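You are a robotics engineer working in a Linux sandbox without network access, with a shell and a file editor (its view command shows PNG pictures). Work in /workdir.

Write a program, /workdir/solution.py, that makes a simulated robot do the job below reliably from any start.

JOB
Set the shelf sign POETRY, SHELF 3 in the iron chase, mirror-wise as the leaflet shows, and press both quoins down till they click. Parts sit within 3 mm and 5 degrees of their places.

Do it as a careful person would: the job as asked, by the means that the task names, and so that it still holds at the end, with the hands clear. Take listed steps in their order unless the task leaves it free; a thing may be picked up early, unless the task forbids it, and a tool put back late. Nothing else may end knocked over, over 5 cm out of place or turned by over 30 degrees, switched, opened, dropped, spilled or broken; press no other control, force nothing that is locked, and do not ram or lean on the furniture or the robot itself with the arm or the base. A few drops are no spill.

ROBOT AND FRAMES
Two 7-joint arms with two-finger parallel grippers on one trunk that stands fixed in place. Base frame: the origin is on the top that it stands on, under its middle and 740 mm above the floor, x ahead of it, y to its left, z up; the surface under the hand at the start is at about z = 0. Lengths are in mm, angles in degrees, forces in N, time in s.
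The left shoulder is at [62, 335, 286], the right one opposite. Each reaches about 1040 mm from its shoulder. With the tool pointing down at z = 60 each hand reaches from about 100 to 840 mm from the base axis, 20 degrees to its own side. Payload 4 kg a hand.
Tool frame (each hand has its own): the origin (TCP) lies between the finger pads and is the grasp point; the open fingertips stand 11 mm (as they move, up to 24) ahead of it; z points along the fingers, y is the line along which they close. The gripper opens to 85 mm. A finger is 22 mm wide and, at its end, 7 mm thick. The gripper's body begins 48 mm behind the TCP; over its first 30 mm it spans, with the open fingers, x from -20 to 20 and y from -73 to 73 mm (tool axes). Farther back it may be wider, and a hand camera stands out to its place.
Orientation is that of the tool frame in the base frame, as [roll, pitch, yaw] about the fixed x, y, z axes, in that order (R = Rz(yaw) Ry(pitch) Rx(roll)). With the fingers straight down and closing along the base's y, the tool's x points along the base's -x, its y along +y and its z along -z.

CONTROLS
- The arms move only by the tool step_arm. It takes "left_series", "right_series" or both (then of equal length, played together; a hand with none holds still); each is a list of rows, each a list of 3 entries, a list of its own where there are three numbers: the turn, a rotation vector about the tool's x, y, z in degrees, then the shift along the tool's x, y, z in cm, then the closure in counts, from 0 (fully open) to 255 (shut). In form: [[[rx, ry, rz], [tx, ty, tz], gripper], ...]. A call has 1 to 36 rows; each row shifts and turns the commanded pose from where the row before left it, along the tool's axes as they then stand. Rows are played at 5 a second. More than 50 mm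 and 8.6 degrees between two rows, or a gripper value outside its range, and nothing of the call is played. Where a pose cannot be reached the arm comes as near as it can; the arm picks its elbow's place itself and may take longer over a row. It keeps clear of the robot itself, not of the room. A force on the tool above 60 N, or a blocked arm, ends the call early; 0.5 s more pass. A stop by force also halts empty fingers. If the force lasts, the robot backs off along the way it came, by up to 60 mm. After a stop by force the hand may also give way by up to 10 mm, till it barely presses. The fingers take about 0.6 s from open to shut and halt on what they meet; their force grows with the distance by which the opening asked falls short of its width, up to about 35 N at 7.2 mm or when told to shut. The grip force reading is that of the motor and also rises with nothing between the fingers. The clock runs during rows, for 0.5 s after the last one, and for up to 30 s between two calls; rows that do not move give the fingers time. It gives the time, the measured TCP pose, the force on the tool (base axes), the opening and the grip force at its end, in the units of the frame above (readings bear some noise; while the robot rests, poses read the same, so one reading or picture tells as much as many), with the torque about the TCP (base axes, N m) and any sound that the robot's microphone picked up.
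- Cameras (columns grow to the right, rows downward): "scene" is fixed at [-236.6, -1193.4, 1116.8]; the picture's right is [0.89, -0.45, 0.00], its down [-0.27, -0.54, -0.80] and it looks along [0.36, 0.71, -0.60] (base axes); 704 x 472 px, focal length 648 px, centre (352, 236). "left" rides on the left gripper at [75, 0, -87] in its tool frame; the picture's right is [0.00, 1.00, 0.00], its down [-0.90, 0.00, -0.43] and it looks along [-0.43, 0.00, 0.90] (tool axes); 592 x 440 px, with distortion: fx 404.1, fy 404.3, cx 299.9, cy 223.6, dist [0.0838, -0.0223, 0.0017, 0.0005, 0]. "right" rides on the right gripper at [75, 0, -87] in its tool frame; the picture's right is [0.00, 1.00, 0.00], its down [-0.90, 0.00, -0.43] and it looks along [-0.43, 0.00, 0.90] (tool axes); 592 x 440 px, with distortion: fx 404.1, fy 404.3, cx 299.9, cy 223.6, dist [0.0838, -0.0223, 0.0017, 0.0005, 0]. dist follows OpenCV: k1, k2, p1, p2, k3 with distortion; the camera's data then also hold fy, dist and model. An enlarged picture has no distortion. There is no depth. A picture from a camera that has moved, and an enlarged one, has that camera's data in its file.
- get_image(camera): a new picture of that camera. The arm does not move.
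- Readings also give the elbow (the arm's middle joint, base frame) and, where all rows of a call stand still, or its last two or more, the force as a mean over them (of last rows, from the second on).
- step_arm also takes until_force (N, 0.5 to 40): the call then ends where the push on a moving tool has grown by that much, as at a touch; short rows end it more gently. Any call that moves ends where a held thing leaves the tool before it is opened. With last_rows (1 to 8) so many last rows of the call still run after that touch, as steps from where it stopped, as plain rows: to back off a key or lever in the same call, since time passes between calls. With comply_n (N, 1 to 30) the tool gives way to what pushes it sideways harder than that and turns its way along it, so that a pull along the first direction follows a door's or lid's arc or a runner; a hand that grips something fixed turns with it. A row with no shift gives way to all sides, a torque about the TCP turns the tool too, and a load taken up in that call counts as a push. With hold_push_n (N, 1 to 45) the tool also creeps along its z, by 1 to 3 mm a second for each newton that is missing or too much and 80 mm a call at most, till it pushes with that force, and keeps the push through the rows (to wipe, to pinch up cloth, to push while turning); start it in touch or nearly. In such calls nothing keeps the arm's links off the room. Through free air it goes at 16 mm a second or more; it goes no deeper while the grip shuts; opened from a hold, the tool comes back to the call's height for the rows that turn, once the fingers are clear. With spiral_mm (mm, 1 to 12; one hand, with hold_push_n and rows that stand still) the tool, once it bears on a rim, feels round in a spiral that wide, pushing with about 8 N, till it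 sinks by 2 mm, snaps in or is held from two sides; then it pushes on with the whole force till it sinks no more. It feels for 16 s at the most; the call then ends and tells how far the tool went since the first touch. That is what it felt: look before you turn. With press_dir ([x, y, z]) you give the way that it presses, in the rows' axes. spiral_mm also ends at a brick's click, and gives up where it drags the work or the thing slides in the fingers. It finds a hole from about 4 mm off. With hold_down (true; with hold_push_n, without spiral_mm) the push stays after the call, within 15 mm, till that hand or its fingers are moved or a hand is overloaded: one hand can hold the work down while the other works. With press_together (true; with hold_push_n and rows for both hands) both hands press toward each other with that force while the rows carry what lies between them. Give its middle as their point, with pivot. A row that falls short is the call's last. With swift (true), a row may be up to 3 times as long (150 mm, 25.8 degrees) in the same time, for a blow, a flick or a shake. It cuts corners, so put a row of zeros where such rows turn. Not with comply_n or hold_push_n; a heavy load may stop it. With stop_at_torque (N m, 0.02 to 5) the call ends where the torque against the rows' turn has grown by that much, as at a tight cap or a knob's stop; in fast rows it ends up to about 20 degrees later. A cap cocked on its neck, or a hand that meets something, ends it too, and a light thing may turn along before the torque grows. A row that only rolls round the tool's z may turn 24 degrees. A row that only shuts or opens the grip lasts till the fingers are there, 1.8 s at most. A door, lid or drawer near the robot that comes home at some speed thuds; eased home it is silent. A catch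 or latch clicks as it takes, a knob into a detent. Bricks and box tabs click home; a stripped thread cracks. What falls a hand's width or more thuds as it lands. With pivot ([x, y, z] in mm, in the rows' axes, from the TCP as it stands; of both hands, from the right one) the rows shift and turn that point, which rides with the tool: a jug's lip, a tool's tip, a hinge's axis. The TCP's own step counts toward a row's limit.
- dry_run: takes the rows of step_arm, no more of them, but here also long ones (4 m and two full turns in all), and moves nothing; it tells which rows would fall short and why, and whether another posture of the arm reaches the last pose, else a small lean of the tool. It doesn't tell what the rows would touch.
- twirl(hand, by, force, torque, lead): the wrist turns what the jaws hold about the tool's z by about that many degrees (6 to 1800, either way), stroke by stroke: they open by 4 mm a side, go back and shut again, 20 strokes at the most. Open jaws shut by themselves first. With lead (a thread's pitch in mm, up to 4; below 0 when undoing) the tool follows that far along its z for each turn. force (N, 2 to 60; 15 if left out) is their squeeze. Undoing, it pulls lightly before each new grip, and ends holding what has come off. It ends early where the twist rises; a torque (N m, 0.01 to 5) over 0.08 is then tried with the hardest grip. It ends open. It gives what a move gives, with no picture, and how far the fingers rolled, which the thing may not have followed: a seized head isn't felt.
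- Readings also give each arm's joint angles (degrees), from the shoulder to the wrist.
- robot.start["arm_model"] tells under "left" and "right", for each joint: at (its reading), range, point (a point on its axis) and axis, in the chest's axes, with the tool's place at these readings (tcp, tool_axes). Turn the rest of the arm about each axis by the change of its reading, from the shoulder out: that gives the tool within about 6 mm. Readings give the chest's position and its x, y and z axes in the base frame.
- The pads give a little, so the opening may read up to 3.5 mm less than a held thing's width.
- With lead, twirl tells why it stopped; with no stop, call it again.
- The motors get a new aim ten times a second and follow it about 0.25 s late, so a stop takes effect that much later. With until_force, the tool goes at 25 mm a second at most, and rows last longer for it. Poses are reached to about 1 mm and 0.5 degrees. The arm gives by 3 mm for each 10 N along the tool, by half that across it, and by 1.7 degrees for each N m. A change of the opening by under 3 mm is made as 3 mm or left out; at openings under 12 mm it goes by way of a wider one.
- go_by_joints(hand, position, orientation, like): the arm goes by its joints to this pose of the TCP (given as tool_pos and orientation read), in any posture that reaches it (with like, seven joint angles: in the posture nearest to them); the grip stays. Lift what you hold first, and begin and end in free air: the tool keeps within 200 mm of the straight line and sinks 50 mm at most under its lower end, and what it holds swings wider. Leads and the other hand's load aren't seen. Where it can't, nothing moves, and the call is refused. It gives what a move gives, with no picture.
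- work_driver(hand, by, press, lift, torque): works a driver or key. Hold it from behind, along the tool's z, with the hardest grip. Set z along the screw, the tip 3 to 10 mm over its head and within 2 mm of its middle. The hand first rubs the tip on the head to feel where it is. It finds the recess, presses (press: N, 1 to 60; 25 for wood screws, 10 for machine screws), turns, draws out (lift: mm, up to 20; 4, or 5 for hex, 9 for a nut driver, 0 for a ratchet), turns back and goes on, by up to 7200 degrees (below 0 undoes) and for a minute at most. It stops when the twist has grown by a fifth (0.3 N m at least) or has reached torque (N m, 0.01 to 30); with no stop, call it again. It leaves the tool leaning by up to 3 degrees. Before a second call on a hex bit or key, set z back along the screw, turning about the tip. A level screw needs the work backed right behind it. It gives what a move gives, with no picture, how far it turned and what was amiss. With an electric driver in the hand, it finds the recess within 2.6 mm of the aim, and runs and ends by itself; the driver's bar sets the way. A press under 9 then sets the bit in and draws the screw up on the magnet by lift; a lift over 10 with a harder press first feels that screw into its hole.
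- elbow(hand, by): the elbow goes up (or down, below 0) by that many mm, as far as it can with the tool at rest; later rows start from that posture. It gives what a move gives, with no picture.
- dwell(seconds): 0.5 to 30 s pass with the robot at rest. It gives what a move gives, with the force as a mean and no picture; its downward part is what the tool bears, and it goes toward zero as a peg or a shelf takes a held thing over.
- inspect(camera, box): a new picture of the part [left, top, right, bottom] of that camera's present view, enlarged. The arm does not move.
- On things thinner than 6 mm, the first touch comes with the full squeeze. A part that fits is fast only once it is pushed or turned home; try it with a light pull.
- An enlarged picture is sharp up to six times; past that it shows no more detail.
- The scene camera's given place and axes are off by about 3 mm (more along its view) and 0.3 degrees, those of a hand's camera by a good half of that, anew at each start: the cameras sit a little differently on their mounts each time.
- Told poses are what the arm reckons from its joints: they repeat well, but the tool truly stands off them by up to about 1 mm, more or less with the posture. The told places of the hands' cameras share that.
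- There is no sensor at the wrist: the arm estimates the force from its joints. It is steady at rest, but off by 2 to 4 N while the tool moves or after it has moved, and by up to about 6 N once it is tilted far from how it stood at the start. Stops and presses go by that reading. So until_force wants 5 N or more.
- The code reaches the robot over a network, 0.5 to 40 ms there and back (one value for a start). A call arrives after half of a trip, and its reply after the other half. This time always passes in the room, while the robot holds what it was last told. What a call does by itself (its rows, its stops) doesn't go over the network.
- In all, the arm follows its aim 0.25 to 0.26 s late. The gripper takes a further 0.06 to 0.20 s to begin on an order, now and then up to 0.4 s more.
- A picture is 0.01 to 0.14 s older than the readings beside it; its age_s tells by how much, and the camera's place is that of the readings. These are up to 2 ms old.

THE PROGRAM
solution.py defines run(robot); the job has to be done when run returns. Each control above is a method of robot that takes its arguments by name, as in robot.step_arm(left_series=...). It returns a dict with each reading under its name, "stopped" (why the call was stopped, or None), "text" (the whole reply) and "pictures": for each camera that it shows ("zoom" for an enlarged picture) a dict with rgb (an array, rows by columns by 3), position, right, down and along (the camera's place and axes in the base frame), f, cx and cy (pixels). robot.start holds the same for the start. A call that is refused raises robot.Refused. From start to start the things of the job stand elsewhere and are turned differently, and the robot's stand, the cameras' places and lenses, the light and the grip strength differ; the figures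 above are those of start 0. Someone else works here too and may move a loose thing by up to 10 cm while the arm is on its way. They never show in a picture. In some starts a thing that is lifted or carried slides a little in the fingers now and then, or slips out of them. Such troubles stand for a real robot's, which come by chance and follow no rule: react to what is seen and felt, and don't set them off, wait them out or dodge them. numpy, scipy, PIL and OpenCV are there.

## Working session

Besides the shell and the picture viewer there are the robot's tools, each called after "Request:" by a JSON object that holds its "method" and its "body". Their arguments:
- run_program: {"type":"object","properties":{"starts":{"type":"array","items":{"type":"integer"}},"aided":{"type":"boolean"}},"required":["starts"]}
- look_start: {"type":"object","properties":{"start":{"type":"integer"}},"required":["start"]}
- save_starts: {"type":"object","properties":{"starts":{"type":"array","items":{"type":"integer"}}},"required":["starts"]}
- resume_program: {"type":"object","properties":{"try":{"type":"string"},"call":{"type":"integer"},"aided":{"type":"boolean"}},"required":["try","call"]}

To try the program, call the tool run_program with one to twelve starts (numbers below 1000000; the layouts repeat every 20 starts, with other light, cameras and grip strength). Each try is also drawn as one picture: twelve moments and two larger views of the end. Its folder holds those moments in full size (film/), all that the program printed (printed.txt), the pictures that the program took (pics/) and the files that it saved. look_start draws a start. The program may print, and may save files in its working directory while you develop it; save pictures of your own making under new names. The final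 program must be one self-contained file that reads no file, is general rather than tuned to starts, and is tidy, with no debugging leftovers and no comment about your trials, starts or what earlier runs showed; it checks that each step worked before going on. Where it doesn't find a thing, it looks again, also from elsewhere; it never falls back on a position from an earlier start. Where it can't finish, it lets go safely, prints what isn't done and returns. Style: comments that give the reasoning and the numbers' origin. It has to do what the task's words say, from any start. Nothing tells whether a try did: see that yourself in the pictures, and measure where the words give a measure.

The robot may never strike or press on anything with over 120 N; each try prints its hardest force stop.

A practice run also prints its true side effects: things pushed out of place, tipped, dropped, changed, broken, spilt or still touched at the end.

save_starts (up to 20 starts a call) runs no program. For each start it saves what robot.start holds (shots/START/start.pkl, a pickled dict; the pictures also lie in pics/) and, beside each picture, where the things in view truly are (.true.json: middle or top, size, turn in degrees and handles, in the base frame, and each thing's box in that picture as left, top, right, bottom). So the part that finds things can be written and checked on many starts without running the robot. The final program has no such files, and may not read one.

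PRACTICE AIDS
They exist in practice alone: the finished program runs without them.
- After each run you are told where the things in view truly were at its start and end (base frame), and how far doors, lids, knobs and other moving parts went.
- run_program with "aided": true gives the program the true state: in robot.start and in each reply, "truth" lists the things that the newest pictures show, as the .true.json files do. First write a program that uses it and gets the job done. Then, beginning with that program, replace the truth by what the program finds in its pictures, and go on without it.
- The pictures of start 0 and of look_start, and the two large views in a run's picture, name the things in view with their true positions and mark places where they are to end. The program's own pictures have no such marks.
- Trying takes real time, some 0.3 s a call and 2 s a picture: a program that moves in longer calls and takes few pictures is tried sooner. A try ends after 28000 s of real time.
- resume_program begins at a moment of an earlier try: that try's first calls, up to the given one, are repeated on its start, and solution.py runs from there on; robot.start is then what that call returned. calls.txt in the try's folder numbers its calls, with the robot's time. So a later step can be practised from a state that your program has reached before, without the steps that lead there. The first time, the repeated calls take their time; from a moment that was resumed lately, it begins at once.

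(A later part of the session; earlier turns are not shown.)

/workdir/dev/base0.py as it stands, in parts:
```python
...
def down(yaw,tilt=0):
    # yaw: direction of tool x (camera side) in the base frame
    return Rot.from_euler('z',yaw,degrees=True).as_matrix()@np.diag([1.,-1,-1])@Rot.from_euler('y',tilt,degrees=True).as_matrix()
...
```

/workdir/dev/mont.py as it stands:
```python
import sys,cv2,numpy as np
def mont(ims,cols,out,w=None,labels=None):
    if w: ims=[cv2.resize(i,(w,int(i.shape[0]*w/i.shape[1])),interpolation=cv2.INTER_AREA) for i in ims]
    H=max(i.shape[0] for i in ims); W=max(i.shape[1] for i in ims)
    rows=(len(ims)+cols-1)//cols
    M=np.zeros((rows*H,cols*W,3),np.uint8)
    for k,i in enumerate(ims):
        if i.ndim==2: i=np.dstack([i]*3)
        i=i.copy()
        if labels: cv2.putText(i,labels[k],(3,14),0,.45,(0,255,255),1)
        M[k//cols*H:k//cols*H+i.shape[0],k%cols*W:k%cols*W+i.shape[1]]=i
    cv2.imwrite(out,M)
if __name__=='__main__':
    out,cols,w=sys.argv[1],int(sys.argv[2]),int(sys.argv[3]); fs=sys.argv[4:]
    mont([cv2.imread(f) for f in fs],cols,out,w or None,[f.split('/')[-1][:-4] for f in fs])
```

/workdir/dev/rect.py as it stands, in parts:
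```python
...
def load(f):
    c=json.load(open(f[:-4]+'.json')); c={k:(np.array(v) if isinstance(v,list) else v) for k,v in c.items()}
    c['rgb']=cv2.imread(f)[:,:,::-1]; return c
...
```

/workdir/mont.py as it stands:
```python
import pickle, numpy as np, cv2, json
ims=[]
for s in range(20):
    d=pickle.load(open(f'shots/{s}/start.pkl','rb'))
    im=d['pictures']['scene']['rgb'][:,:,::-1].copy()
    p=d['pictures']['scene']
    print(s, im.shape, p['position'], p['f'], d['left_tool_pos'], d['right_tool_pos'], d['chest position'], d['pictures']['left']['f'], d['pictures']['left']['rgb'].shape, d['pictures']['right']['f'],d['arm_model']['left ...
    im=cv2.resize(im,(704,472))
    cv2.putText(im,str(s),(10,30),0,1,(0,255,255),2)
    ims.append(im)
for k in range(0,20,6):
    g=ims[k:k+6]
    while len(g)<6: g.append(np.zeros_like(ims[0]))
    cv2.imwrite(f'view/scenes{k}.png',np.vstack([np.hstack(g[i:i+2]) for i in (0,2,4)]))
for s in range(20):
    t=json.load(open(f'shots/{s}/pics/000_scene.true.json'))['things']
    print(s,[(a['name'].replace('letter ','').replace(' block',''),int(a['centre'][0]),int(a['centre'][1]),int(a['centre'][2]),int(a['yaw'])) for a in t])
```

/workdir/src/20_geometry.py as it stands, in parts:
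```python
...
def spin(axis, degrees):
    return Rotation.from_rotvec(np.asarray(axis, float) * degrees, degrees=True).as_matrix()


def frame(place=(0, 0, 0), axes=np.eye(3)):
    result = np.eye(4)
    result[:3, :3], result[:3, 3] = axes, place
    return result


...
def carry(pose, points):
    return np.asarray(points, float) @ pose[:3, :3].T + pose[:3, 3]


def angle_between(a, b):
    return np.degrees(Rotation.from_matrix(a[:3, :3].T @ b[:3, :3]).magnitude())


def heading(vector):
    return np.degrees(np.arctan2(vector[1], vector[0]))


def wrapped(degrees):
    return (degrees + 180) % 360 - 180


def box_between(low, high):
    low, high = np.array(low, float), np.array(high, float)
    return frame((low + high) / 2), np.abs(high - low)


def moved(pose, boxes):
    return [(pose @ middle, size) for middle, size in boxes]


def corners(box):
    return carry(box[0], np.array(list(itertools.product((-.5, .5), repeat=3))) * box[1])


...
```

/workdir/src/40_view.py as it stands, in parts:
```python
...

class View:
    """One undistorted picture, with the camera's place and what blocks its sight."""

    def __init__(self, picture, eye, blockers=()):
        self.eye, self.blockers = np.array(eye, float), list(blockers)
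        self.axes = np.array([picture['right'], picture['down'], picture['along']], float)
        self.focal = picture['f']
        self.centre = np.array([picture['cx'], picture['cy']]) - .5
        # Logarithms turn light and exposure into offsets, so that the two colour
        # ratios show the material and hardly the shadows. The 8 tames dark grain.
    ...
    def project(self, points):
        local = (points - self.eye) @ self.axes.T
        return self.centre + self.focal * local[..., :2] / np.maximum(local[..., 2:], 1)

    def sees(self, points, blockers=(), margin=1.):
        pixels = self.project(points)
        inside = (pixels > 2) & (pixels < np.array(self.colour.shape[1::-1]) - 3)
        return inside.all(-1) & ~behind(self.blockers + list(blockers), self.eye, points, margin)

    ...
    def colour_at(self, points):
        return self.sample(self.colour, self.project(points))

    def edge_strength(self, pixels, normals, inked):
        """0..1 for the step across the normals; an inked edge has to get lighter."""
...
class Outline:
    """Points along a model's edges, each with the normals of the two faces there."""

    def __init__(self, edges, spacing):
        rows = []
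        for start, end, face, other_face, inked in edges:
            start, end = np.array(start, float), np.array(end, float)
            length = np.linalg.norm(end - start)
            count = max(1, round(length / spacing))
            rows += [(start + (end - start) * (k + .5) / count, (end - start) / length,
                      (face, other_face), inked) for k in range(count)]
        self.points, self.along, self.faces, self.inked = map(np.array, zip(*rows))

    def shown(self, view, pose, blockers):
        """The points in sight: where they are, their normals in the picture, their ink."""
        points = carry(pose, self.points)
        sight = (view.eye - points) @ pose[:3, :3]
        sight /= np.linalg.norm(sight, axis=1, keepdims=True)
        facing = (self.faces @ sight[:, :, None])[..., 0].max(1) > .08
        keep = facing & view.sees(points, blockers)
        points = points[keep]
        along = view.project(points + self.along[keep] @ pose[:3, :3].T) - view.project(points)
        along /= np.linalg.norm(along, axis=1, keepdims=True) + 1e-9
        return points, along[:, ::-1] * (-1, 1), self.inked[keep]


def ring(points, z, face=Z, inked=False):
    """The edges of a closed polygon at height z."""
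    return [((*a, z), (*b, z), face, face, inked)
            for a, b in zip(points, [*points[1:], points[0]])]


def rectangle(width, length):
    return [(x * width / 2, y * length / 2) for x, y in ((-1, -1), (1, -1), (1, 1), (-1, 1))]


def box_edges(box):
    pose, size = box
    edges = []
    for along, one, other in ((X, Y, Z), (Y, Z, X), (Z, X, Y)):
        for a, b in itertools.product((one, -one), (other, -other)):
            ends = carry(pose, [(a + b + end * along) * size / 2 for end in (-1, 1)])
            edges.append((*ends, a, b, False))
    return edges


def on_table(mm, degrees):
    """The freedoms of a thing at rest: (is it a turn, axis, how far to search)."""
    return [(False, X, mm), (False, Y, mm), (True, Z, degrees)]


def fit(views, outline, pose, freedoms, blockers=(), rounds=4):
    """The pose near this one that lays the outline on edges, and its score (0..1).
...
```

```bash
cd /workdir; cat > src/10_head.py <<'E'
"""Set POETRY / SHELF 3 in the iron chase, mirror-wise, and lock it with the quoins.

The hand cameras survey the table. Each part is then looked at closely, picked up,
measured in the fingers, lowered a little short of its place, slid home against the
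wall and its neighbour, and checked. A part that lies the wrong way up, or where the
grip for setting can't get at it, is first rolled over or moved to a free spot.
Lengths are in mm, angles in degrees, forces in N.
"""

import itertools

import cv2
import numpy as np
from scipy.ndimage import maximum_filter1d
from scipy.spatial import ConvexHull
from scipy.spatial.transform import Rotation
E
git mv 2>/dev/null; mv src/40_view.py src/30_view.py
python3 - <<'E'
s=open('/workdir/src/30_view.py').read()
s=s.replace('''class View:
''','''EDGE_STEP = .03     # slope per pixel that scores 0.5; grain makes about a fifth of it


class View:
''',1)
s=s.replace('''    def __init__(self, edges, spacing):
        rows = []
        for start, end, face, other_face, inked in edges:
            start, end = np.array(start, float), np.array(end, float)
            length = np.linalg.norm(end - start)
            count = max(1, round(length / spacing))''','''    def __init__(self, edges, spacing, least=1):
        rows = []
        for start, end, face, other_face, inked in edges:
            start, end = np.array(start, float), np.array(end, float)
            length = np.linalg.norm(end - start)
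            count = max(1 if inked else least, round(length / spacing))''')
s=s.replace('''    def shown(self, view, pose, blockers):
        """The points in sight: where they are, their normals in the picture, their ink."""
        points = carry(pose, self.points)
        sight = (view.eye - points) @ pose[:3, :3]
        sight /= np.linalg.norm(sight, axis=1, keepdims=True)
        facing = (self.faces @ sight[:, :, None])[..., 0].max(1) > .08
        keep = facing & view.sees(points, blockers)
''','''    def shown(self, view, pose, blockers=(), contour=False):
        """The points in sight: where they are, their normals in the picture, their ink.

        With contour, only the ink's edges and those against the background count.
        """
        points = carry(pose, self.points)
        sight = (view.eye - points) @ pose[:3, :3]
        sight /= np.linalg.norm(sight, axis=1, keepdims=True)
        facing = (self.faces @ sight[:, :, None])[..., 0] > .03
        keep = facing.any(1) & view.sees(points, blockers)
        if contour:
            keep &= self.inked | ~facing.all(1)
''')
s=s.replace('''        return points, along[:, ::-1] * (-1, 1), self.inked[keep]
''','''        return points, along[:, ::-1] * (-1, 1), self.inked[keep]

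    def contour_score(self, view, pose, blockers=()):
        """How well the contour fits. Unlike inner edges it shows in any light."""
        points, normals, inked = self.shown(view, pose, blockers, contour=True)
        if len(points) < 8:
            return 0.
        return view.edge_strength(view.project(points)[:, None], normals, inked).mean()
''')
a=s.index('def box_edges'); b=s.index('def on_table')
s=s[:a]+'''def solid_edges(vertices):
    """The edges of the convex solid with these corners."""
    hull = ConvexHull(vertices)
    normals = hull.equations[:, :3]
    return [(*vertices[np.intersect1d(hull.simplices[i], hull.simplices[j])],
             normals[i], normals[j], False)
            for i, neighbours in enumerate(hull.neighbors) for j in neighbours
            if i < j and normals[i] @ normals[j] < .999]


'''+s[b:]
open('/workdir/src/30_view.py','w').write(s)
E
cat > src/40_things.py <<'E'


# ---------------------------------------------------------------------------
# The things of the job. Their sizes are measured from enlarged pictures.
# A part's own axes are the leaflet's: x along the lines, y to the far wall, z up.
# ---------------------------------------------------------------------------

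# The printing faces as seen from above (so mirrored), traced in tenths of a mm about
# the block's middle: outer edges anticlockwise, holes clockwise after the slash.
GLYPHS = {
    'P': '-48,136 -68,121 -84,90 -89,50 -81,7 -66,-18 -39,-37 -20,-42 44,-43 44,-144 89,-144 '
         '89,144 -12,144 / -29,91 -6,99 44,99 44,4 -12,4 -36,18 -43,38 -41,74',
    'O': '0,145 -27,141 -57,128 -76,110 -97,69 -107,0 -97,-69 -76,-110 -57,-128 -27,-141 0,-145 '
         '27,-141 57,-128 76,-110 97,-69 107,0 97,69 76,110 57,128 27,141 / 0,99 25,94 46,75 '
         '59,43 63,0 59,-43 46,-75 25,-94 0,-99 -25,-94 -46,-75 -59,-43 -63,0 -59,43 -46,75 '
         '-25,94',
    'E': '-72,144 -72,99 38,99 38,25 -65,25 -65,-22 38,-22 38,-100 -78,-100 -78,-144 78,-144 '
         '78,144',
    'T': '-90,144 -90,100 -22,100 -22,-144 22,-144 22,100 90,100 90,144',
    'R': '-42,139 -67,122 -80,102 -87,48 -79,14 -65,-8 -42,-24 -96,-144 -49,-144 -1,-38 52,-38 '
         '52,-144 95,-144 95,144 -18,144 / -36,86 -13,98 52,98 52,13 -5,12 -28,18 -43,45 -43,68',
    'Y': '-99,144 -23,-25 -23,-144 23,-144 23,-25 99,144 53,144 0,26 -53,144',
    'S': '-12,145 -39,141 -64,127 -79,107 -87,76 -47,68 -38,87 -26,99 -12,104 21,101 35,92 '
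         '41,79 38,55 30,44 14,35 -46,17 -69,3 -88,-24 -94,-66 -89,-96 -68,-125 -38,-140 '
         '2,-145 45,-137 70,-122 83,-104 94,-70 54,-60 43,-82 22,-98 4,-101 -34,-96 -47,-81 '
         '-50,-55 -40,-38 -25,-28 29,-11 56,3 76,24 84,49 82,91 67,121 33,141',
    'H': '-108,144 -108,-144 -57,-144 -57,-21 57,-21 57,-144 108,-144 108,144 57,144 57,30 '
         '-57,30 -57,144',
    'L': '72,144 36,144 36,-100 -72,-100 -72,-144 72,-144',
    'F': '-75,144 -75,100 35,100 35,8 -71,8 -71,-37 35,-37 35,-144 75,-144 75,144',
    '3': '-16,145 -36,140 -56,129 -70,113 -77,95 -80,61 -75,40 -58,18 -36,4 -59,-6 -75,-22 '
         '-84,-42 -86,-76 -77,-107 -60,-128 -29,-142 11,-145 43,-136 65,-120 81,-93 86,-67 '
         '41,-60 29,-87 11,-99 -12,-100 -30,-89 -37,-72 -35,-42 -23,-28 -13,-23 24,-19 25,24 '
         '-9,28 -21,35 -30,50 -30,83 -16,97 5,101 27,89 37,65 84,68 72,107 53,129 20,144',
    'A': '-27,144 -109,-144 -66,-144 -45,-72 45,-72 66,-144 109,-144 27,144 / 0,92 33,-25 -33,-25',
    'N': '104,144 46,144 -60,-70 -60,144 -104,144 -104,-144 -46,-144 60,70 60,-144 104,-144',
}
LETTER_WIDTHS = {'P': 21.7, 'O': 25.1, 'E': 19.7, 'T': 22.2, 'R': 23.1, 'Y': 24.1, 'S': 22.4,
                 'H': 25.6, 'L': 18.3, 'F': 19.0, '3': 21.1, 'A': 26.1, 'N': 24.6}
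RELIEF = 2.7            # a printing face stands this far above its block
LEAD_IN = (1.5, 2.4)    # the bevel round a quoin's foot: inward, upward


class Kind:
    """What a part looks like, and the turns that leave it as it was."""

    def __init__(self, name, material, size):
        self.name, self.material, self.size = name, material, np.array(size, float)
        self.is_letter, self.is_quoin = name in GLYPHS, material in ('red', 'blue')
        self.vertices = corners((frame(), self.size))
        self.alike = [np.eye(3)]
        self.rests = [np.eye(3), spin(X, 90), spin(Y, 90)]
        ink = []
        if self.is_letter:
            self.vertices[:, 2] = np.minimum(self.vertices[:, 2], size[2] / 2 - RELIEF)
            self.glyph = [np.array([p.split(',') for p in line.split()], float) / 10
                          for line in GLYPHS[name].split('/')]
            ink = [edge for line in self.glyph for edge in ring(line, size[2] / 2, inked=True)]
            if name == 'O':
                self.alike.append(spin(Z, 180))
        elif self.is_quoin:
            foot, top = self.vertices[0::2], self.vertices[1::2]
            self.vertices = np.vstack([top, foot + LEAD_IN[1] * Z,
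                                       foot - LEAD_IN[0] * np.sign(foot) * (X + Y)])
            self.alike.append(spin(Z, 180))
            self.rests.append(spin(X, 180))
        else:
            self.alike += [spin(axis, 180) for axis in (Z, X, Y)]
        # Short edges get as many points as middling ones: they fix length and bevel.
        self.outline = Outline(solid_edges(self.vertices) + ink, 1.5 if ink else 5, least=8)


KINDS = {kind.name: kind for kind in [
    *(Kind(name, 'wood', (width, 34, 23)) for name, width in LETTER_WIDTHS.items()),
    Kind('quad', 'grey', (12, 34, 17)),
    Kind('word space', 'grey', (33, 34, 17)),
    Kind('long reglet', 'brown', (158.8, 14, 17)),
    Kind('short reglet', 'brown', (95.7, 14, 17)),
    Kind('blue quoin', 'blue', (43.7, 15, 20.8)),
    Kind('red quoin', 'red', (71.6, 15, 20.8))]}
LUMP = Kind('something', 'wood', (34, 34, 34))     # seen, but not recognised


class Part:
    def __init__(self, kind, pose):
        self.kind, self.pose = kind, pose
        self.examined = False       # only a close look tells bevels, and S from its reverse

    @property
    def place(self):
        return self.pose[:3, 3]

    @property
    def box(self):
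        return self.pose, self.kind.size


class Fixture:
    """A large thing that stays where it is; its origin lies on the table."""

    def __init__(self, size, edges, boxes, floor=0.):
        self.size, self.boxes, self.floor = np.array(size, float), boxes, floor
        self.outline = Outline(edges, 4, least=6)

    def covers(self, pose, points, margin=0.):
        local = carry(np.linalg.inv(pose), points)[..., :2]
        return (np.abs(local) < self.size / 2 + margin).all(-1)


def open_box(size, wall, floor, height, lugs=()):
    x, y = np.array(size) / 2
    boxes = [box_between((-x, -y, 0), (x, y, floor))]
    for side in (-1, 1):
        boxes += [box_between((side * x, -y, 0), (side * (x - wall), y, height)),
                  box_between((-x, side * y, 0), (x, side * (y - wall), height))]
    edges = solid_edges(corners(box_between((-x, -y, 0), (x, y, height))))
    edges += ring(rectangle(2 * (x - wall), 2 * (y - wall)), height)
    for middle in lugs:
        boxes.append((frame((*middle, height / 2)), np.array([8.6, 8.6, height])))
        edges += ring(np.add(rectangle(8.6, 8.6), middle), height)
    return Fixture(size, edges, boxes, floor)


RIM = 15.                                   # the top of the chase's walls and lugs
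RIGHT_WALL, FAR_WALL = 94.6, 55.6           # their inner faces, from the chase's middle
CHASE = open_box((217, 139), 13.9, 4, RIM,
                 lugs=[(-25.6, -51.3), (55.2, -51.3), (-90.3, -19.6), (-90.3, 33.2)])
TRAY = open_box((244, 155), 6, 6, 12)


def leaflet():
    """An A3 sheet that leans back by 28 degrees on an easel; the origin is on its foot."""
    lean = frame(axes=spin(Y, 28))
    sheet = carry(lean, [(0, y, z) for y, z in ((210, 297), (210, 2), (-210, 2), (-210, 297))])
    edges = [(a, b, -lean[:3, 0], -lean[:3, 0], False) for a, b in zip(sheet, sheet[1:])]
    boxes = moved(lean, [box_between((0, -211, 0), (8, 211, 300))])
    return Fixture((0, 420), edges, boxes + [box_between((10, -211, 0), (150, 211, 6))])


LEAFLET = leaflet()

# What stands on the table of the robot itself: two arm pedestals and a camera mast.
ROBOT_BOXES = [*(box_between((20, side * 290, 0), (102, side * 372, 330)) for side in (-1, 1)),
               box_between((-42, -38, 0), (36, 38, 130))]
E
cat > src/50_seeing.py <<'E'


# ---------------------------------------------------------------------------
# Finding the things in a picture
# ---------------------------------------------------------------------------

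def table_colour(view):
    """The commonest pair of colour ratios among the brighter pixels of a wide view."""
    pixels = view.colour.reshape(-1, 3)
    ratios = pixels[pixels[:, 2] > np.median(pixels[:, 2]) - .2, :2]
    counts, *bins = np.histogram2d(*ratios.T, bins=70, range=((-.25, .45), (-.15, .55)))
    peak = np.unravel_index(cv2.GaussianBlur(counts, (0, 0), 1.5).argmax(), counts.shape)
    near = (np.abs(ratios - [edges[k] for edges, k in zip(bins, peak)]) < .04).all(1)
    return np.median(ratios[near], axis=0)


def square_grid(middle, reach, pitch, z):
    steps = np.arange(-reach, reach + pitch / 2, pitch)
    x, y = np.meshgrid(middle[0] + steps, middle[1] + steps)
    return np.dstack([x, y, np.full_like(x, z)])


class Chart:
    """A picture laid flat at the parts' half height, its cells sorted by material."""

    HEIGHT = 10.

    def __init__(self, view, table, middle, reach, pitch):
        self.view, self.pitch = view, pitch
        self.points = square_grid(middle, reach, pitch, self.HEIGHT)
        self.valid = view.sees(self.points)
        colour = view.colour_at(self.points) - (*table, 0)
        # Lamps and shadows tint the table a little, so the table nearby is the better
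        # white point. Where there is none, tray and iron give the brightness: they are
        # 0.75 and 0.55 darker than the table.
        warm, yellow, light = colour[self.valid].T if self.valid.any() else np.zeros((3, 1))
        bare = (np.abs(warm) < .06) & (yellow > -.05) & (yellow < .1)
        if bare.mean() > .25:
            colour -= [np.median(channel[bare]) for channel in (warm, yellow, light)]
        else:
            colour[..., 2] -= np.median(light + np.select([warm > .22, yellow < -.06], [.75, .55]))
        warm, yellow, self.light = colour.transpose(2, 0, 1)
        # Against the table (red/green, green/blue): grey parts and iron are at about
        # (-.05, -.13), letter blocks (.13, .22), reglets and trays (.35, .22); the
        # limits lie halfway.
        red, blue = warm - yellow > .35, warm < -.25
        brown = (warm > .23) & ~red
        other = ~(red | blue | brown)
        self.masks = {'red': red, 'blue': blue, 'brown': brown,
                      'grey': other & (yellow < -.06), 'wood': other & (yellow > .13),
                      'table': other & (yellow > -.06) & (yellow < .13)}

    def silhouette(self, vertices, margin=0.):
        """The cells that a convex solid covers in the picture."""
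        eye = self.view.eye
        flat = eye + (vertices - eye) * ((eye[2] - self.HEIGHT) / (eye[2] - vertices[:, 2:]))
        hull = cv2.convexHull(np.int32((flat - self.points[0, 0])[:, :2] / self.pitch * 16))
        mask = cv2.fillConvexPoly(np.zeros(self.valid.shape, np.uint8), hull, 1, shift=4)
        if margin:
            cv2.polylines(mask, [hull], True, 1, max(1, int(2 * margin / self.pitch)), shift=4)
        return mask > 0

    def tidied(self, mask, thinnest, widest_gap=0.):
        mask = np.uint8(mask)
        for operation, mm in ((cv2.MORPH_CLOSE, widest_gap), (cv2.MORPH_OPEN, thinnest)):
            size = int(mm / self.pitch) | 1
            mask = cv2.morphologyEx(mask, operation,
                                    cv2.getStructuringElement(cv2.MORPH_ELLIPSE, (size, size)))
        return mask > 0

    def blobs(self, mask, least, most, whole=True):
        """The connected patches of this many square mm; with whole, those fully in sight."""
        _, labels, stats, _ = cv2.connectedComponentsWithStats(np.uint8(mask & self.valid))
        inner = cv2.erode(np.uint8(self.valid), np.ones((3, 3)), borderValue=0) > 0
        cut = set(labels[~inner]) if whole else ()
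        return [labels == k for k, area in enumerate(stats[:, 4] * self.pitch ** 2)
                if k and least < area < most and k not in cut]

    def frame_round(self, mask):
        """The least rectangle round the cells: its frame (x is the long side) and size."""
        middle, size, angle = cv2.minAreaRect(np.float32(self.points[mask][:, :2]))
        return frame((*middle, 0), spin(Z, angle + 90 * (size[1] > size[0]))), sorted(size)[::-1]

    def lies_on_something_known(self, blob):
        """False for look-alikes on the floor or on other desks."""
        size = int(24 / self.pitch)
        around = (cv2.dilate(np.uint8(blob), np.ones((size, size))) > 0) & ~blob & self.valid
        return (self.masks['table'] | self.masks['brown'])[around].mean() > .4


def find_open_boxes(charts, fixture, mask_of):
    """The poses of the chase or of the trays, from whichever chart shows them whole."""
    found = []
    for chart in charts:
        for blob in chart.blobs(mask_of(chart), 6000, 50000):
            pose, size = chart.frame_round(blob)
            if np.abs(size - fixture.size).max() > 18 or any(
                    fixture.covers(known, pose[:3, 3]) for known in found):
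                continue
            # Only the lugs tell one way round from the other.
            pose, score = max((fit([chart.view], fixture.outline, pose @ frame(axes=spin(Z, turn)),
                                   on_table(7, 3)) for turn in (0, 180)), key=lambda r: r[1])
            if score > .45:
                found.append(pose)
    return found


def find_leaflet(charts):
    """The sheet is the large white patch beyond the parts; its near edge is its foot."""
    cells = [chart.points[blob] for chart in charts
             for blob in chart.blobs(chart.tidied(chart.masks['grey'] & (chart.light > -.4), 8),
                                     4000, np.inf, whole=False)
             if chart.points[blob][:, 0].min() > 400 and abs(chart.points[blob][:, 1].mean()) < 430]
    if not cells:
        return None
    cells = np.vstack(cells)
    foot = np.percentile(cells[:, 0], 1)
    ends = np.percentile(cells[cells[:, 0] < foot + 30, 1], (.5, 99.5))
    return fit([chart.view for chart in charts], LEAFLET.outline, frame((foot, ends.mean(), 0)),
               on_table(25, 6), rounds=5)[0]


def at_rest(kind, axes, place, floor):
    return frame((*place[:2], floor + np.abs(axes[2]) @ kind.size / 2), axes)


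def recognise_block(chart, blob, kinds, floor):
    """The kind and pose whose silhouette makes this blob, or None."""
    eye, flat = chart.view.eye, chart.points[blob].mean(0)
    box, (length, width) = chart.frame_round(blob)
    slender = length > 2.5 * width
    turns = heading(box[:3, 0]) + np.arange(0, 360, 90 if slender else 10)
    candidates = []
    for kind in kinds:
        for rest in kind.rests:
            z = at_rest(kind, rest, flat, floor)[2, 3]
            middle = eye + (flat - eye) * (eye[2] - z) / (eye[2] - flat[2])
            for turn in turns[:len(turns) // 2]:
                pose = frame(middle, spin(Z, turn) @ rest)
                covered = chart.silhouette(carry(pose, kind.vertices))
                candidates.append(((covered & blob).sum() / (covered | blob).sum(), kind, pose))
    candidates.sort(key=lambda c: -c[0])
    results = []
    for overlap, kind, start in candidates[:8]:
        if overlap < max(.5, candidates[0][0] - .15):
            break
        for turn in (0, 180) if kind.is_quoin else (0,):
            pose = frame(start[:3, 3], spin(Z, turn) @ start[:3, :3])
            pose, _ = fit([chart.view], kind.outline, pose, on_table(4, 4 if slender else 9))
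            results.append((kind.outline.contour_score(chart.view, pose), kind, pose))
    score, kind, pose = max(results, key=lambda r: r[0], default=(0, None, None))
    return Part(kind, pose) if score > .45 else None


def read_letter(view, point, floor):
    """The upright letter whose face is near the line of sight to the point, or None."""
    pitch, top = .6, floor + 23
    middle = view.eye + (point - view.eye) * (view.eye[2] - top) / (view.eye[2] - point[2])
    colour = view.colour_at(square_grid(middle, 60 * pitch, pitch, top))
    # In the red channel both the block and a tray are far lighter than the ink.
    patch = colour[..., 0] + colour[..., 2]
    ink = np.percentile(patch[35:-35, 35:-35], 3)
    patch = np.clip(patch, ink, ink + .7).astype(np.float32)
    blur = max(.7, 1.3 * np.linalg.norm(middle - view.eye) / view.focal / pitch)
    turns = np.arange(0, 360, 6)
    turned = [cv2.warpAffine(patch, cv2.getRotationMatrix2D((60, 60), float(turn), 1), (121, 121))
              for turn in turns]
    matches = []
    for kind in (KINDS[name] for name in GLYPHS):
        half = np.int32(kind.size[:2] / 2 / pitch)
        template = np.ones(2 * half[::-1] + 1, np.float32)
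        cv2.fillPoly(template, [np.int32((line / pitch + half) * 16) for line in kind.glyph], 0,
                     shift=4)
        template = cv2.GaussianBlur(template, (0, 0), blur)
        (left, low), (right, high) = 60 - half - 16, 61 + half + 16
        peaks = [cv2.minMaxLoc(cv2.matchTemplate(image[low:high, left:right], template,
                                                 cv2.TM_CCOEFF_NORMED))[1::2] for image in turned]
        # The best match in each half turn: S and H are nearly the same upside down.
        best = np.argmax([value for value, _ in peaks])
        opposite = (best + len(turns) // 2 + np.arange(-1, 2)) % len(turns)
        for k in (best, max(opposite, key=lambda k: peaks[k][0])):
            axes = spin(Z, turns[k])
            place = middle + axes[:, :2] @ (np.subtract(peaks[k][1], 16) * pitch)
            matches.append((peaks[k][0], kind, at_rest(kind, axes, place, floor)))
    matches.sort(key=lambda m: -m[0])
    results = []
    for likeness, kind, pose in matches[:3]:
        if likeness > max(.62, matches[0][0] - .12):
            pose, _ = fit([view], kind.outline, pose, on_table(1.5, 5), rounds=3)
            results.append((likeness + kind.outline.contour_score(view, pose), kind, pose))
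    return Part(*max(results, key=lambda r: r[0])[1:]) if results else None


class Scene:
    """What is known to stand where."""

    def __init__(self):
        self.chase = self.leaflet = None
        self.trays, self.loose = [], []
        self.forme = []         # the parts that are set, with poses in the chase's frame

    def floor_under(self, point):
        for fixture, pose in [(CHASE, self.chase), *((TRAY, tray) for tray in self.trays)]:
            if pose is not None and fixture.covers(pose, point):
                return fixture.floor
        return 0.

    def forme_boxes(self, but=None):
        return moved(self.chase, [part.box for part in self.forme if part is not but])

    def tall_boxes(self):
        return ROBOT_BOXES + ([] if self.leaflet is None else moved(self.leaflet, LEAFLET.boxes))

    def obstacles(self, but=None):
        boxes = self.tall_boxes() + [part.box for part in self.loose if part is not but]
        for tray in self.trays:
            boxes += moved(tray, TRAY.boxes)
        if self.chase is not None:
            boxes += moved(self.chase, CHASE.boxes) + self.forme_boxes(but)
        return boxes

    def find_fixtures(self, charts):
        if self.leaflet is None:
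            self.leaflet = find_leaflet(charts)
        for chart in charts:
            self.blank_out(chart, self.tall_boxes())
        for pose in find_open_boxes(charts, CHASE, lambda chart: chart.tidied(
                chart.masks['grey'] & (chart.light < -.25), 7)):
            self.chase = pose
        for pose in find_open_boxes(charts, TRAY, lambda chart: chart.tidied(
                self.filled(chart.masks['brown']), 30)):
            self.trays = [old for old in self.trays if not TRAY.covers(pose, old[:3, 3], 40)]
            self.trays.append(pose)

    @staticmethod
    def filled(mask):
        rims, _ = cv2.findContours(np.uint8(mask), cv2.RETR_EXTERNAL, cv2.CHAIN_APPROX_SIMPLE)
        return cv2.drawContours(np.zeros(mask.shape, np.uint8), rims, -1, 1, cv2.FILLED) > 0

    @staticmethod
    def blank_out(chart, boxes, margin=4.):
        for box in boxes:
            covered = chart.silhouette(corners(box), margin)
            for mask in chart.masks.values():
                mask &= ~covered

    def parts_in(self, chart, known=()):
        """The loose parts that the chart shows whole, apart from those already known."""
        masks, parts = chart.masks, []
        self.blank_out(chart, self.tall_boxes())
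        self.blank_out(chart, [part.box for part in known])
        in_chase = np.zeros_like(chart.valid)
        if self.chase is not None:
            self.blank_out(chart, self.forme_boxes(), 1.5)
            in_chase = CHASE.covers(self.chase, chart.points, 8)
        ink = (masks['grey'] | masks['table']) & (chart.light < -.85) & ~in_chase
        blocks = dict(red=masks['red'], blue=masks['blue'], brown=masks['brown'].copy(),
                      grey=masks['grey'] & (chart.light > np.where(in_chase, -.25, -.7)))
        for tray in self.trays:
            blocks['brown'] &= ~TRAY.covers(tray, chart.points, 4)
        for material, mask in blocks.items():
            kinds = [kind for kind in KINDS.values() if kind.material == material]
            for blob in chart.blobs(chart.tidied(mask, 7), 170, 5000):
                middle = chart.points[blob].mean(0)
                floor = self.floor_under(middle)
                if floor or chart.lies_on_something_known(blob):
                    part = recognise_block(chart, blob, kinds, floor)
                    parts += [part] if part else []
        self.blank_out(chart, [part.box for part in parts], 3)
        # Letters may touch, so they are read off one by one where the wood is densest.
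        wood = np.float32(chart.tidied(masks['wood'] | ink, 8, 5) & chart.valid)
        size, border = int(21 / chart.pitch), int(36 / chart.pitch)
        whole = cv2.erode(np.uint8(chart.valid), np.ones((border, border)), borderValue=0)
        while True:
            density = cv2.GaussianBlur(cv2.blur(wood, (size, size)), (0, 0), size / 6)
            cell = np.unravel_index(density.argmax(), density.shape)
            if density[cell] < .5:
                return parts
            middle = chart.points[cell]
            floor = self.floor_under(middle)
            disc = np.linalg.norm(chart.points - middle, axis=2) < 24
            part = None
            if whole[cell] and (floor or chart.lies_on_something_known(disc)):
                part = read_letter(chart.view, middle, floor)
                parts.append(part or Part(LUMP, at_rest(LUMP, np.eye(3), middle, floor)))
            wood[disc if part is None else chart.silhouette(corners(part.box), 3)] = 0
            wood[np.linalg.norm(chart.points - middle, axis=2) < 10] = 0

    def update(self, charts):
        """Take what these wide views show; keep what none of them could have seen."""
        self.find_fixtures(charts)
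        seen = []
        for chart in charts:
            known = [part for part in seen if part.kind is not LUMP]
            for part in self.parts_in(chart, known):
                near = [old for old in seen if np.linalg.norm((old.place - part.place)[:2]) < 16]
                if all(old.kind is LUMP for old in near):
                    seen = [old for old in seen if old not in near] + [part]
        self.loose = seen + [
            part for part in self.loose
            if not any(chart.view.sees(corners((part.pose, part.kind.size + 30)),
                                       self.tall_boxes()).all() for chart in charts)
            and all(np.linalg.norm(part.place - new.place) > 16 for new in seen)]
E
cat > dev/lib.py <<'E'
import glob,pickle,json,sys,time
for f in sorted(glob.glob('/workdir/src/*.py')): exec(compile(open(f).read(),f,'exec'))
np.set_printoptions(suppress=True,precision=2,linewidth=200)
from mont import mont
def undist(c):
    if 'dist' not in c: return c
    K=np.array([[c['f'],0,c['cx']-.5],[0,c['fy'],c['cy']-.5],[0,0,1]]); K2=K.copy(); K2[1,1]=c['f']
    d=dict(c); d['rgb']=cv2.undistort(np.ascontiguousarray(c['rgb']),K,np.array(c['dist']),None,K2); del d['dist']; return d
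def tool(r,h): return frame(r[h+'_tool_pos'],Rotation.from_euler('xyz',r[h+'_orientation'],degrees=True).as_matrix())
def draw(rgb,view,outline,pose,k=1,blockers=(),im=None,col=(0,255,0)):
    if im is None: im=cv2.resize(np.ascontiguousarray(rgb[:,:,::-1]),None,fx=k,fy=k,interpolation=cv2.INTER_CUBIC)
    p,n,i=outline.shown(view,pose,blockers)
    for u in view.project(p): cv2.circle(im,tuple(np.rint(((u+.5)*k-.5)*16).astype(int)),10,col,-1,cv2.LINE_AA,4)
    return im
def pad_outline_dev():
    yi,yo,zt,zb,x=44.3,49.6,7.8,-26.3,11
    E=[]
    for s in(1,-1):
        q=[(x,s*yi,zb),(x,s*yi,zt-2),(x,s*yo,zt-2),(x,s*yo,zb)]
        E+=[(q[0],q[1],X,X,False),(q[2],q[3],X,X,False)]+[(q[3],q[0],X,X,False)]*3+[((x,s*yi,zt),(x,s*yo,zt),X,X,False)]*2
    return Outline(E,1.)
def calib(pic,T):
    c=dict(undist(pic))
    for k in('right','down','along'): c[k]=np.array(c[k])@T[:3,:3]
    P,s=fit([View(c,(75,0,-86.8))],pad_outline_dev(),np.eye(4),[(False,a,7) for a in(X,Y,Z)],rounds=5)
    return np.array([75,0,-86.8])-P[:3,3],s
def truth(n):
    T={}
    for f in glob.glob(f'/workdir/shots/{n%20}/pics/*.true.json'):
        for t in json.load(open(f))['things']: T[(t['name'],tuple(t['centre']))]=t
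    return list(T.values())
def kname(n):
    if n.startswith('letter'): return n.split()[1].upper()
    return {'narrow quad':'quad','word space block':'word space','figure three block':'3'}.get(n,n)
NEED=sorted(list('POETRYSHELF3AN')+['quad','quad','word space','long reglet','long reglet','short reglet','red quoin','blue quoin'])
def compare(sc,s,quiet=False):
    import collections
    got=collections.Counter(p.kind.name for p in sc.loose); need=collections.Counter(NEED); msg=[]; E=[]
    for t in truth(s):
        n=kname(t['name'])
        if n=='iron chase':
            msg.append('chase %s %.1f'%((sc.chase[:2,3]-t['centre'][:2]).round(1),wrapped(heading(sc.chase[:3,0])-t['yaw'])) if sc.chase is not None else 'NO CHASE'); continue
        c=[p for p in sc.loose if p.kind.name==n and np.linalg.norm(p.place[:2]-t['centre'][:2])<12]
        if not c: msg.append(f'MISS {n} {t["centre"]}'); continue
        p=c[0]; e=p.place-t['centre']; a=min(angle_between(p.pose,frame(axes=spin(Z,t['yaw'])@q)) for q in p.kind.alike); E.append((np.linalg.norm(e[:2]),min(a,abs(180-a),abs(90-a))))
        if np.linalg.norm(e)>3 or a>5: msg.append(f'{n} {e.round(1)} {a:.0f}')
    print(s,'missing',dict(need-got),'extra',[(p.kind.name,p.place[:2].round().tolist()) for p in sc.loose if p.kind.name in (got-need)],'trays',len(sc.trays),'leaf',None if sc.leaflet is None else (sc.leaflet[:2,3].round(),round(heading(sc.leaflet[:3,0]),1)),'err',np.mean(E,0),np.max(E,0),msg)
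E
cat > dev/t_survey.py <<'E'
import sys; sys.path.insert(0,'/workdir/dev')
from lib import *
def charts(s):
    d=pickle.load(open(f'/workdir/runs/010_start{s}/data.pkl','rb')); C=[]; tab={}
    for x in d:
        if x[0] in('left','right'):
            c=undist(x[1]); al,dn=c['along'],c['down']; R=np.array([-.43*al-.903*dn,c['right'],.903*al-.43*dn]).T; T=frame(c['position']-R@[75,0,-86.8],R)
            m,_=calib(c,T); v=View(c,carry(T,m),moved(T,[box_between((-20,s*42,-60),(12,s*90,12)) for s in(1,-1)])); v.rgb=c['rgb']
            tab.setdefault(x[0],table_colour(v)); C.append(Chart(v,tab[x[0]],v.eye,380,1.25))
    return C
if __name__=='__main__':
  for s in map(int,sys.argv[1:]):
    t=time.time(); C=charts(s); sc=Scene(); t1=time.time(); sc.update(C); compare(sc,s); print('   time',round(t1-t,1),round(time.time()-t1,1))
E
python3 dev/t_survey.py 100 101 102 103 104 105 106 107 108 109 110 111
```

```text
100 missing {'E': 1} extra [('short reglet', [278.0, -74.0]), ('quad', [151.0, 171.0]), ('L', [199.0, 281.0]), ('L', [617.0, 402.0]), ('quad', [347.0, -336.0]), ('short reglet', [548.0, -493.0]), ('quad', [75.0, -491.0]), ('L', [623.0, -494.0]), ('L', [156.0, -496.0]), ('L', [325.0, -497.0]), ('L', [210.0, -495.0]), ('L', [358.0, -494.0])] trays 2 leaf (array([569., 113.]), np.float64(-0.9)) err [2.17 1.89] [ 8.59 17.92] ['chase [-1.1  1.8] 0.2', 'quad [-1.6  1.7 -3. ] 90', 'P [ 2.2 -8.3 -0.5] 108', 'MISS E [616.0, 404.0, 12.0]']
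   time 1.1 8.9
101 missing {'3': 1, 'E': 1, 'quad': 1} extra [('F', [252.0, 413.0]), ('F', [252.0, -303.0]), ('S', [426.0, -467.0]), ('S', [234.0, -321.0])] trays 1 leaf (array([560., -38.]), np.float64(0.7)) err [1.84 0.71] [2.84 2.23] ['chase [-0.5  2.2] 0.4', 'MISS E [215.0, 162.0, 12.0]', 'Y [ 1.3  0.3 -6.5] 1', 'MISS quad [539.0, -342.0, 9.0]', 'word space [-2.6 -1.2 -0.5] 89']
   time 1.1 6.9
102 missing {'long reglet': 1, 'quad': 1} extra [('short reglet', [534.0, 108.0]), ('L', [381.0, 423.0]), ('short reglet', [354.0, -410.0]), ('L', [444.0, -547.0]), ('L', [466.0, -537.0])] trays 2 leaf (array([563.,  90.]), np.float64(0.9)) err [3.82 1.14] [10.53  2.47] ['chase [-0.8  0.2] -0.2', 'MISS quad [640.0, 379.0, 9.0]', 'P [ 1.7  6.9 -0.5] 1', 'O [-3.2 10.  -0.5] 2', 'T [ 1.3  8.  -0.5] 1', 'R [ 2.5  3.8 -0.5] 1', 'quad [ 2.9  5.5 -0.5] 0', 'S [-4.8  5.3 -0.5] 1']
   time 0.9 7.3
103 missing {} extra [('L', [404.0, 365.0]), ('L', [267.0, -308.0]), ('T', [448.0, -587.0]), ('T', [415.0, -586.0]), ('L', [325.0, -594.0])] trays 1 leaf (array([575.,  48.]), np.float64(0.1)) err [2.53 0.67] [4.02 2.19] ['chase [-3.1 -1. ] -0.2', 'MISS T [257.0, -321.0, 12.0]', 'R [ 2.8 -1.1 -6.5] 0', 'Y [ 3.6  1.8 -6.5] 1', 'quad [ 1.7 -1.3 -6.5] 1', 'S [-3.2 -1.2 -0.5] 1', 'H [-1.9 -2.6 -0.5] 0', 'word space [-1.2 -1.   8. ] 90']
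   time 0.8 7.7
104 missing {} extra [] trays 2 leaf (array([574., -21.]), np.float64(-0.3)) err [2.14 2.  ] [4.05 9.17] ['chase [ 1.1 -2.3] -0.5', 'quad [ 0.7 -1.6 -0.5] 6', 'O [ 2.  -2.8 -0.5] 9', 'E [ 2.4 -2.5 -0.5] 4', 'long reglet [ 2.9 -2.5 -0.5] 0', 'H [ 3.6 -1.8 -0.5] 1', 'MISS E [234.0, 84.0, 12.0]']
   time 0.9 6.8
105 missing {'R': 1} extra [('F', [454.0, 164.0]), ('L', [338.0, 273.0]), ('L', [112.0, -20.0]), ('F', [249.0, -460.0])] trays 1 leaf (array([560., -77.]), np.float64(-1.1)) err [1.1  0.94] [1.77 3.03] ['chase [ 0.1 -0.3] -0.0', 'quad [ 0.9  0.5 -3. ] 90', 'T [ 0.7 -1.6 -6.5] 0', 'MISS R [234.0, -470.0, 12.0]']
   time 0.9 7.2
106 missing {} extra [('L', [182.0, 226.0]), ('T', [393.0, -586.0]), ('T', [483.0, -586.0]), ('T', [429.0, -587.0]), ('L', [341.0, -593.0])] trays 2 leaf (array([519.,  41.]), np.float64(-0.4)) err [1.38 2.98] [ 2.34 29.21] ['chase [-0.9 -1.3] -0.6', 'MISS T [44.0, -113.0, 12.0]', 'quad [-1.8 -0.1  8. ] 90', 'word space [-0.1 -2.3  8. ] 119']
   time 0.9 7.8
107 missing {'H': 1, 'R': 1} extra [('L', [245.0, 413.0]), ('L', [513.0, 398.0]), ('P', [365.0, -378.0]), ('P', [179.0, -74.0]), ('L', [480.0, -546.0]), ('L', [423.0, -546.0])] trays 2 leaf (array([517.,  87.]), np.float64(-0.4)) err [2.03 1.26] [2.93 2.82] ['chase [-1.5 -0.1] 0.1', 'MISS T [54.0, 108.0, 12.0]', 'MISS R [179.0, -73.0, 12.0]', 'MISS H [159.0, 342.0, 12.0]', 'MISS F [244.0, 425.0, 12.0]']
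   time 0.9 7.4
108 missing {'Y': 1, 'long reglet': 2, 'quad': 1} extra [('short reglet', [491.0, -76.0]), ('short reglet', [541.0, -78.0]), ('F', [216.0, 193.0]), ('L', [335.0, 384.0]), ('L', [455.0, 542.0]), ('short reglet', [273.0, -304.0]), ('F', [190.0, -292.0])] trays 2 leaf (array([573., -70.]), np.float64(0.1)) err [1.48 1.19] [2.7  3.19] ['chase [-0.8 -0.3] -0.3', 'MISS Y [175.0, -295.0, 12.0]', 'MISS quad [634.0, -345.0, 9.0]', 'MISS long reglet [489.0, -88.0, 9.0]']
   time 0.9 7.7
109 missing {'F': 1} extra [('L', [441.0, 275.0]), ('L', [117.0, -49.0]), ('L', [111.0, 147.0]), ('L', [413.0, -585.0]), ('L', [451.0, -594.0])] trays 2 leaf (array([572.,  30.]), np.float64(-0.0)) err [0.77 1.32] [1.73 3.73] ['chase [-1.2  0.6] -0.2', 'MISS F [102.0, 150.0, 12.0]', 'word space [-1.4 -0.3 -0.5] 89']
   time 0.9 7.9
110 missing {'R': 1, 'S': 1} extra [('L', [381.0, 293.0]), ('F', [238.0, -257.0]), ('L', [433.0, -518.0]), ('F', [534.0, -230.0]), ('L', [131.0, -256.0])] trays 2 leaf (array([569., -42.]), np.float64(1.0)) err [1.54 1.09] [2.75 2.43] ['chase [ 0.8 -1.7] -0.1', 'MISS P [125.0, -248.0, 12.0]', 'MISS R [241.0, -266.0, 12.0]', 'MISS S [439.0, -507.0, 12.0]', 'H [-1.2 -0.5 -0.5] 179', 'word space [-0.6  0.4  8. ] 90']
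   time 0.9 7.5
111 missing {} extra [] trays 2 leaf (array([574., -20.]), np.float64(0.2)) err [1.28 0.67] [2.55 1.67] ['chase [ 0.8 -0.9] -0.2', 'quad [ 2.2 -0.5 -3. ] 90']
   time 0.9 7.0
```

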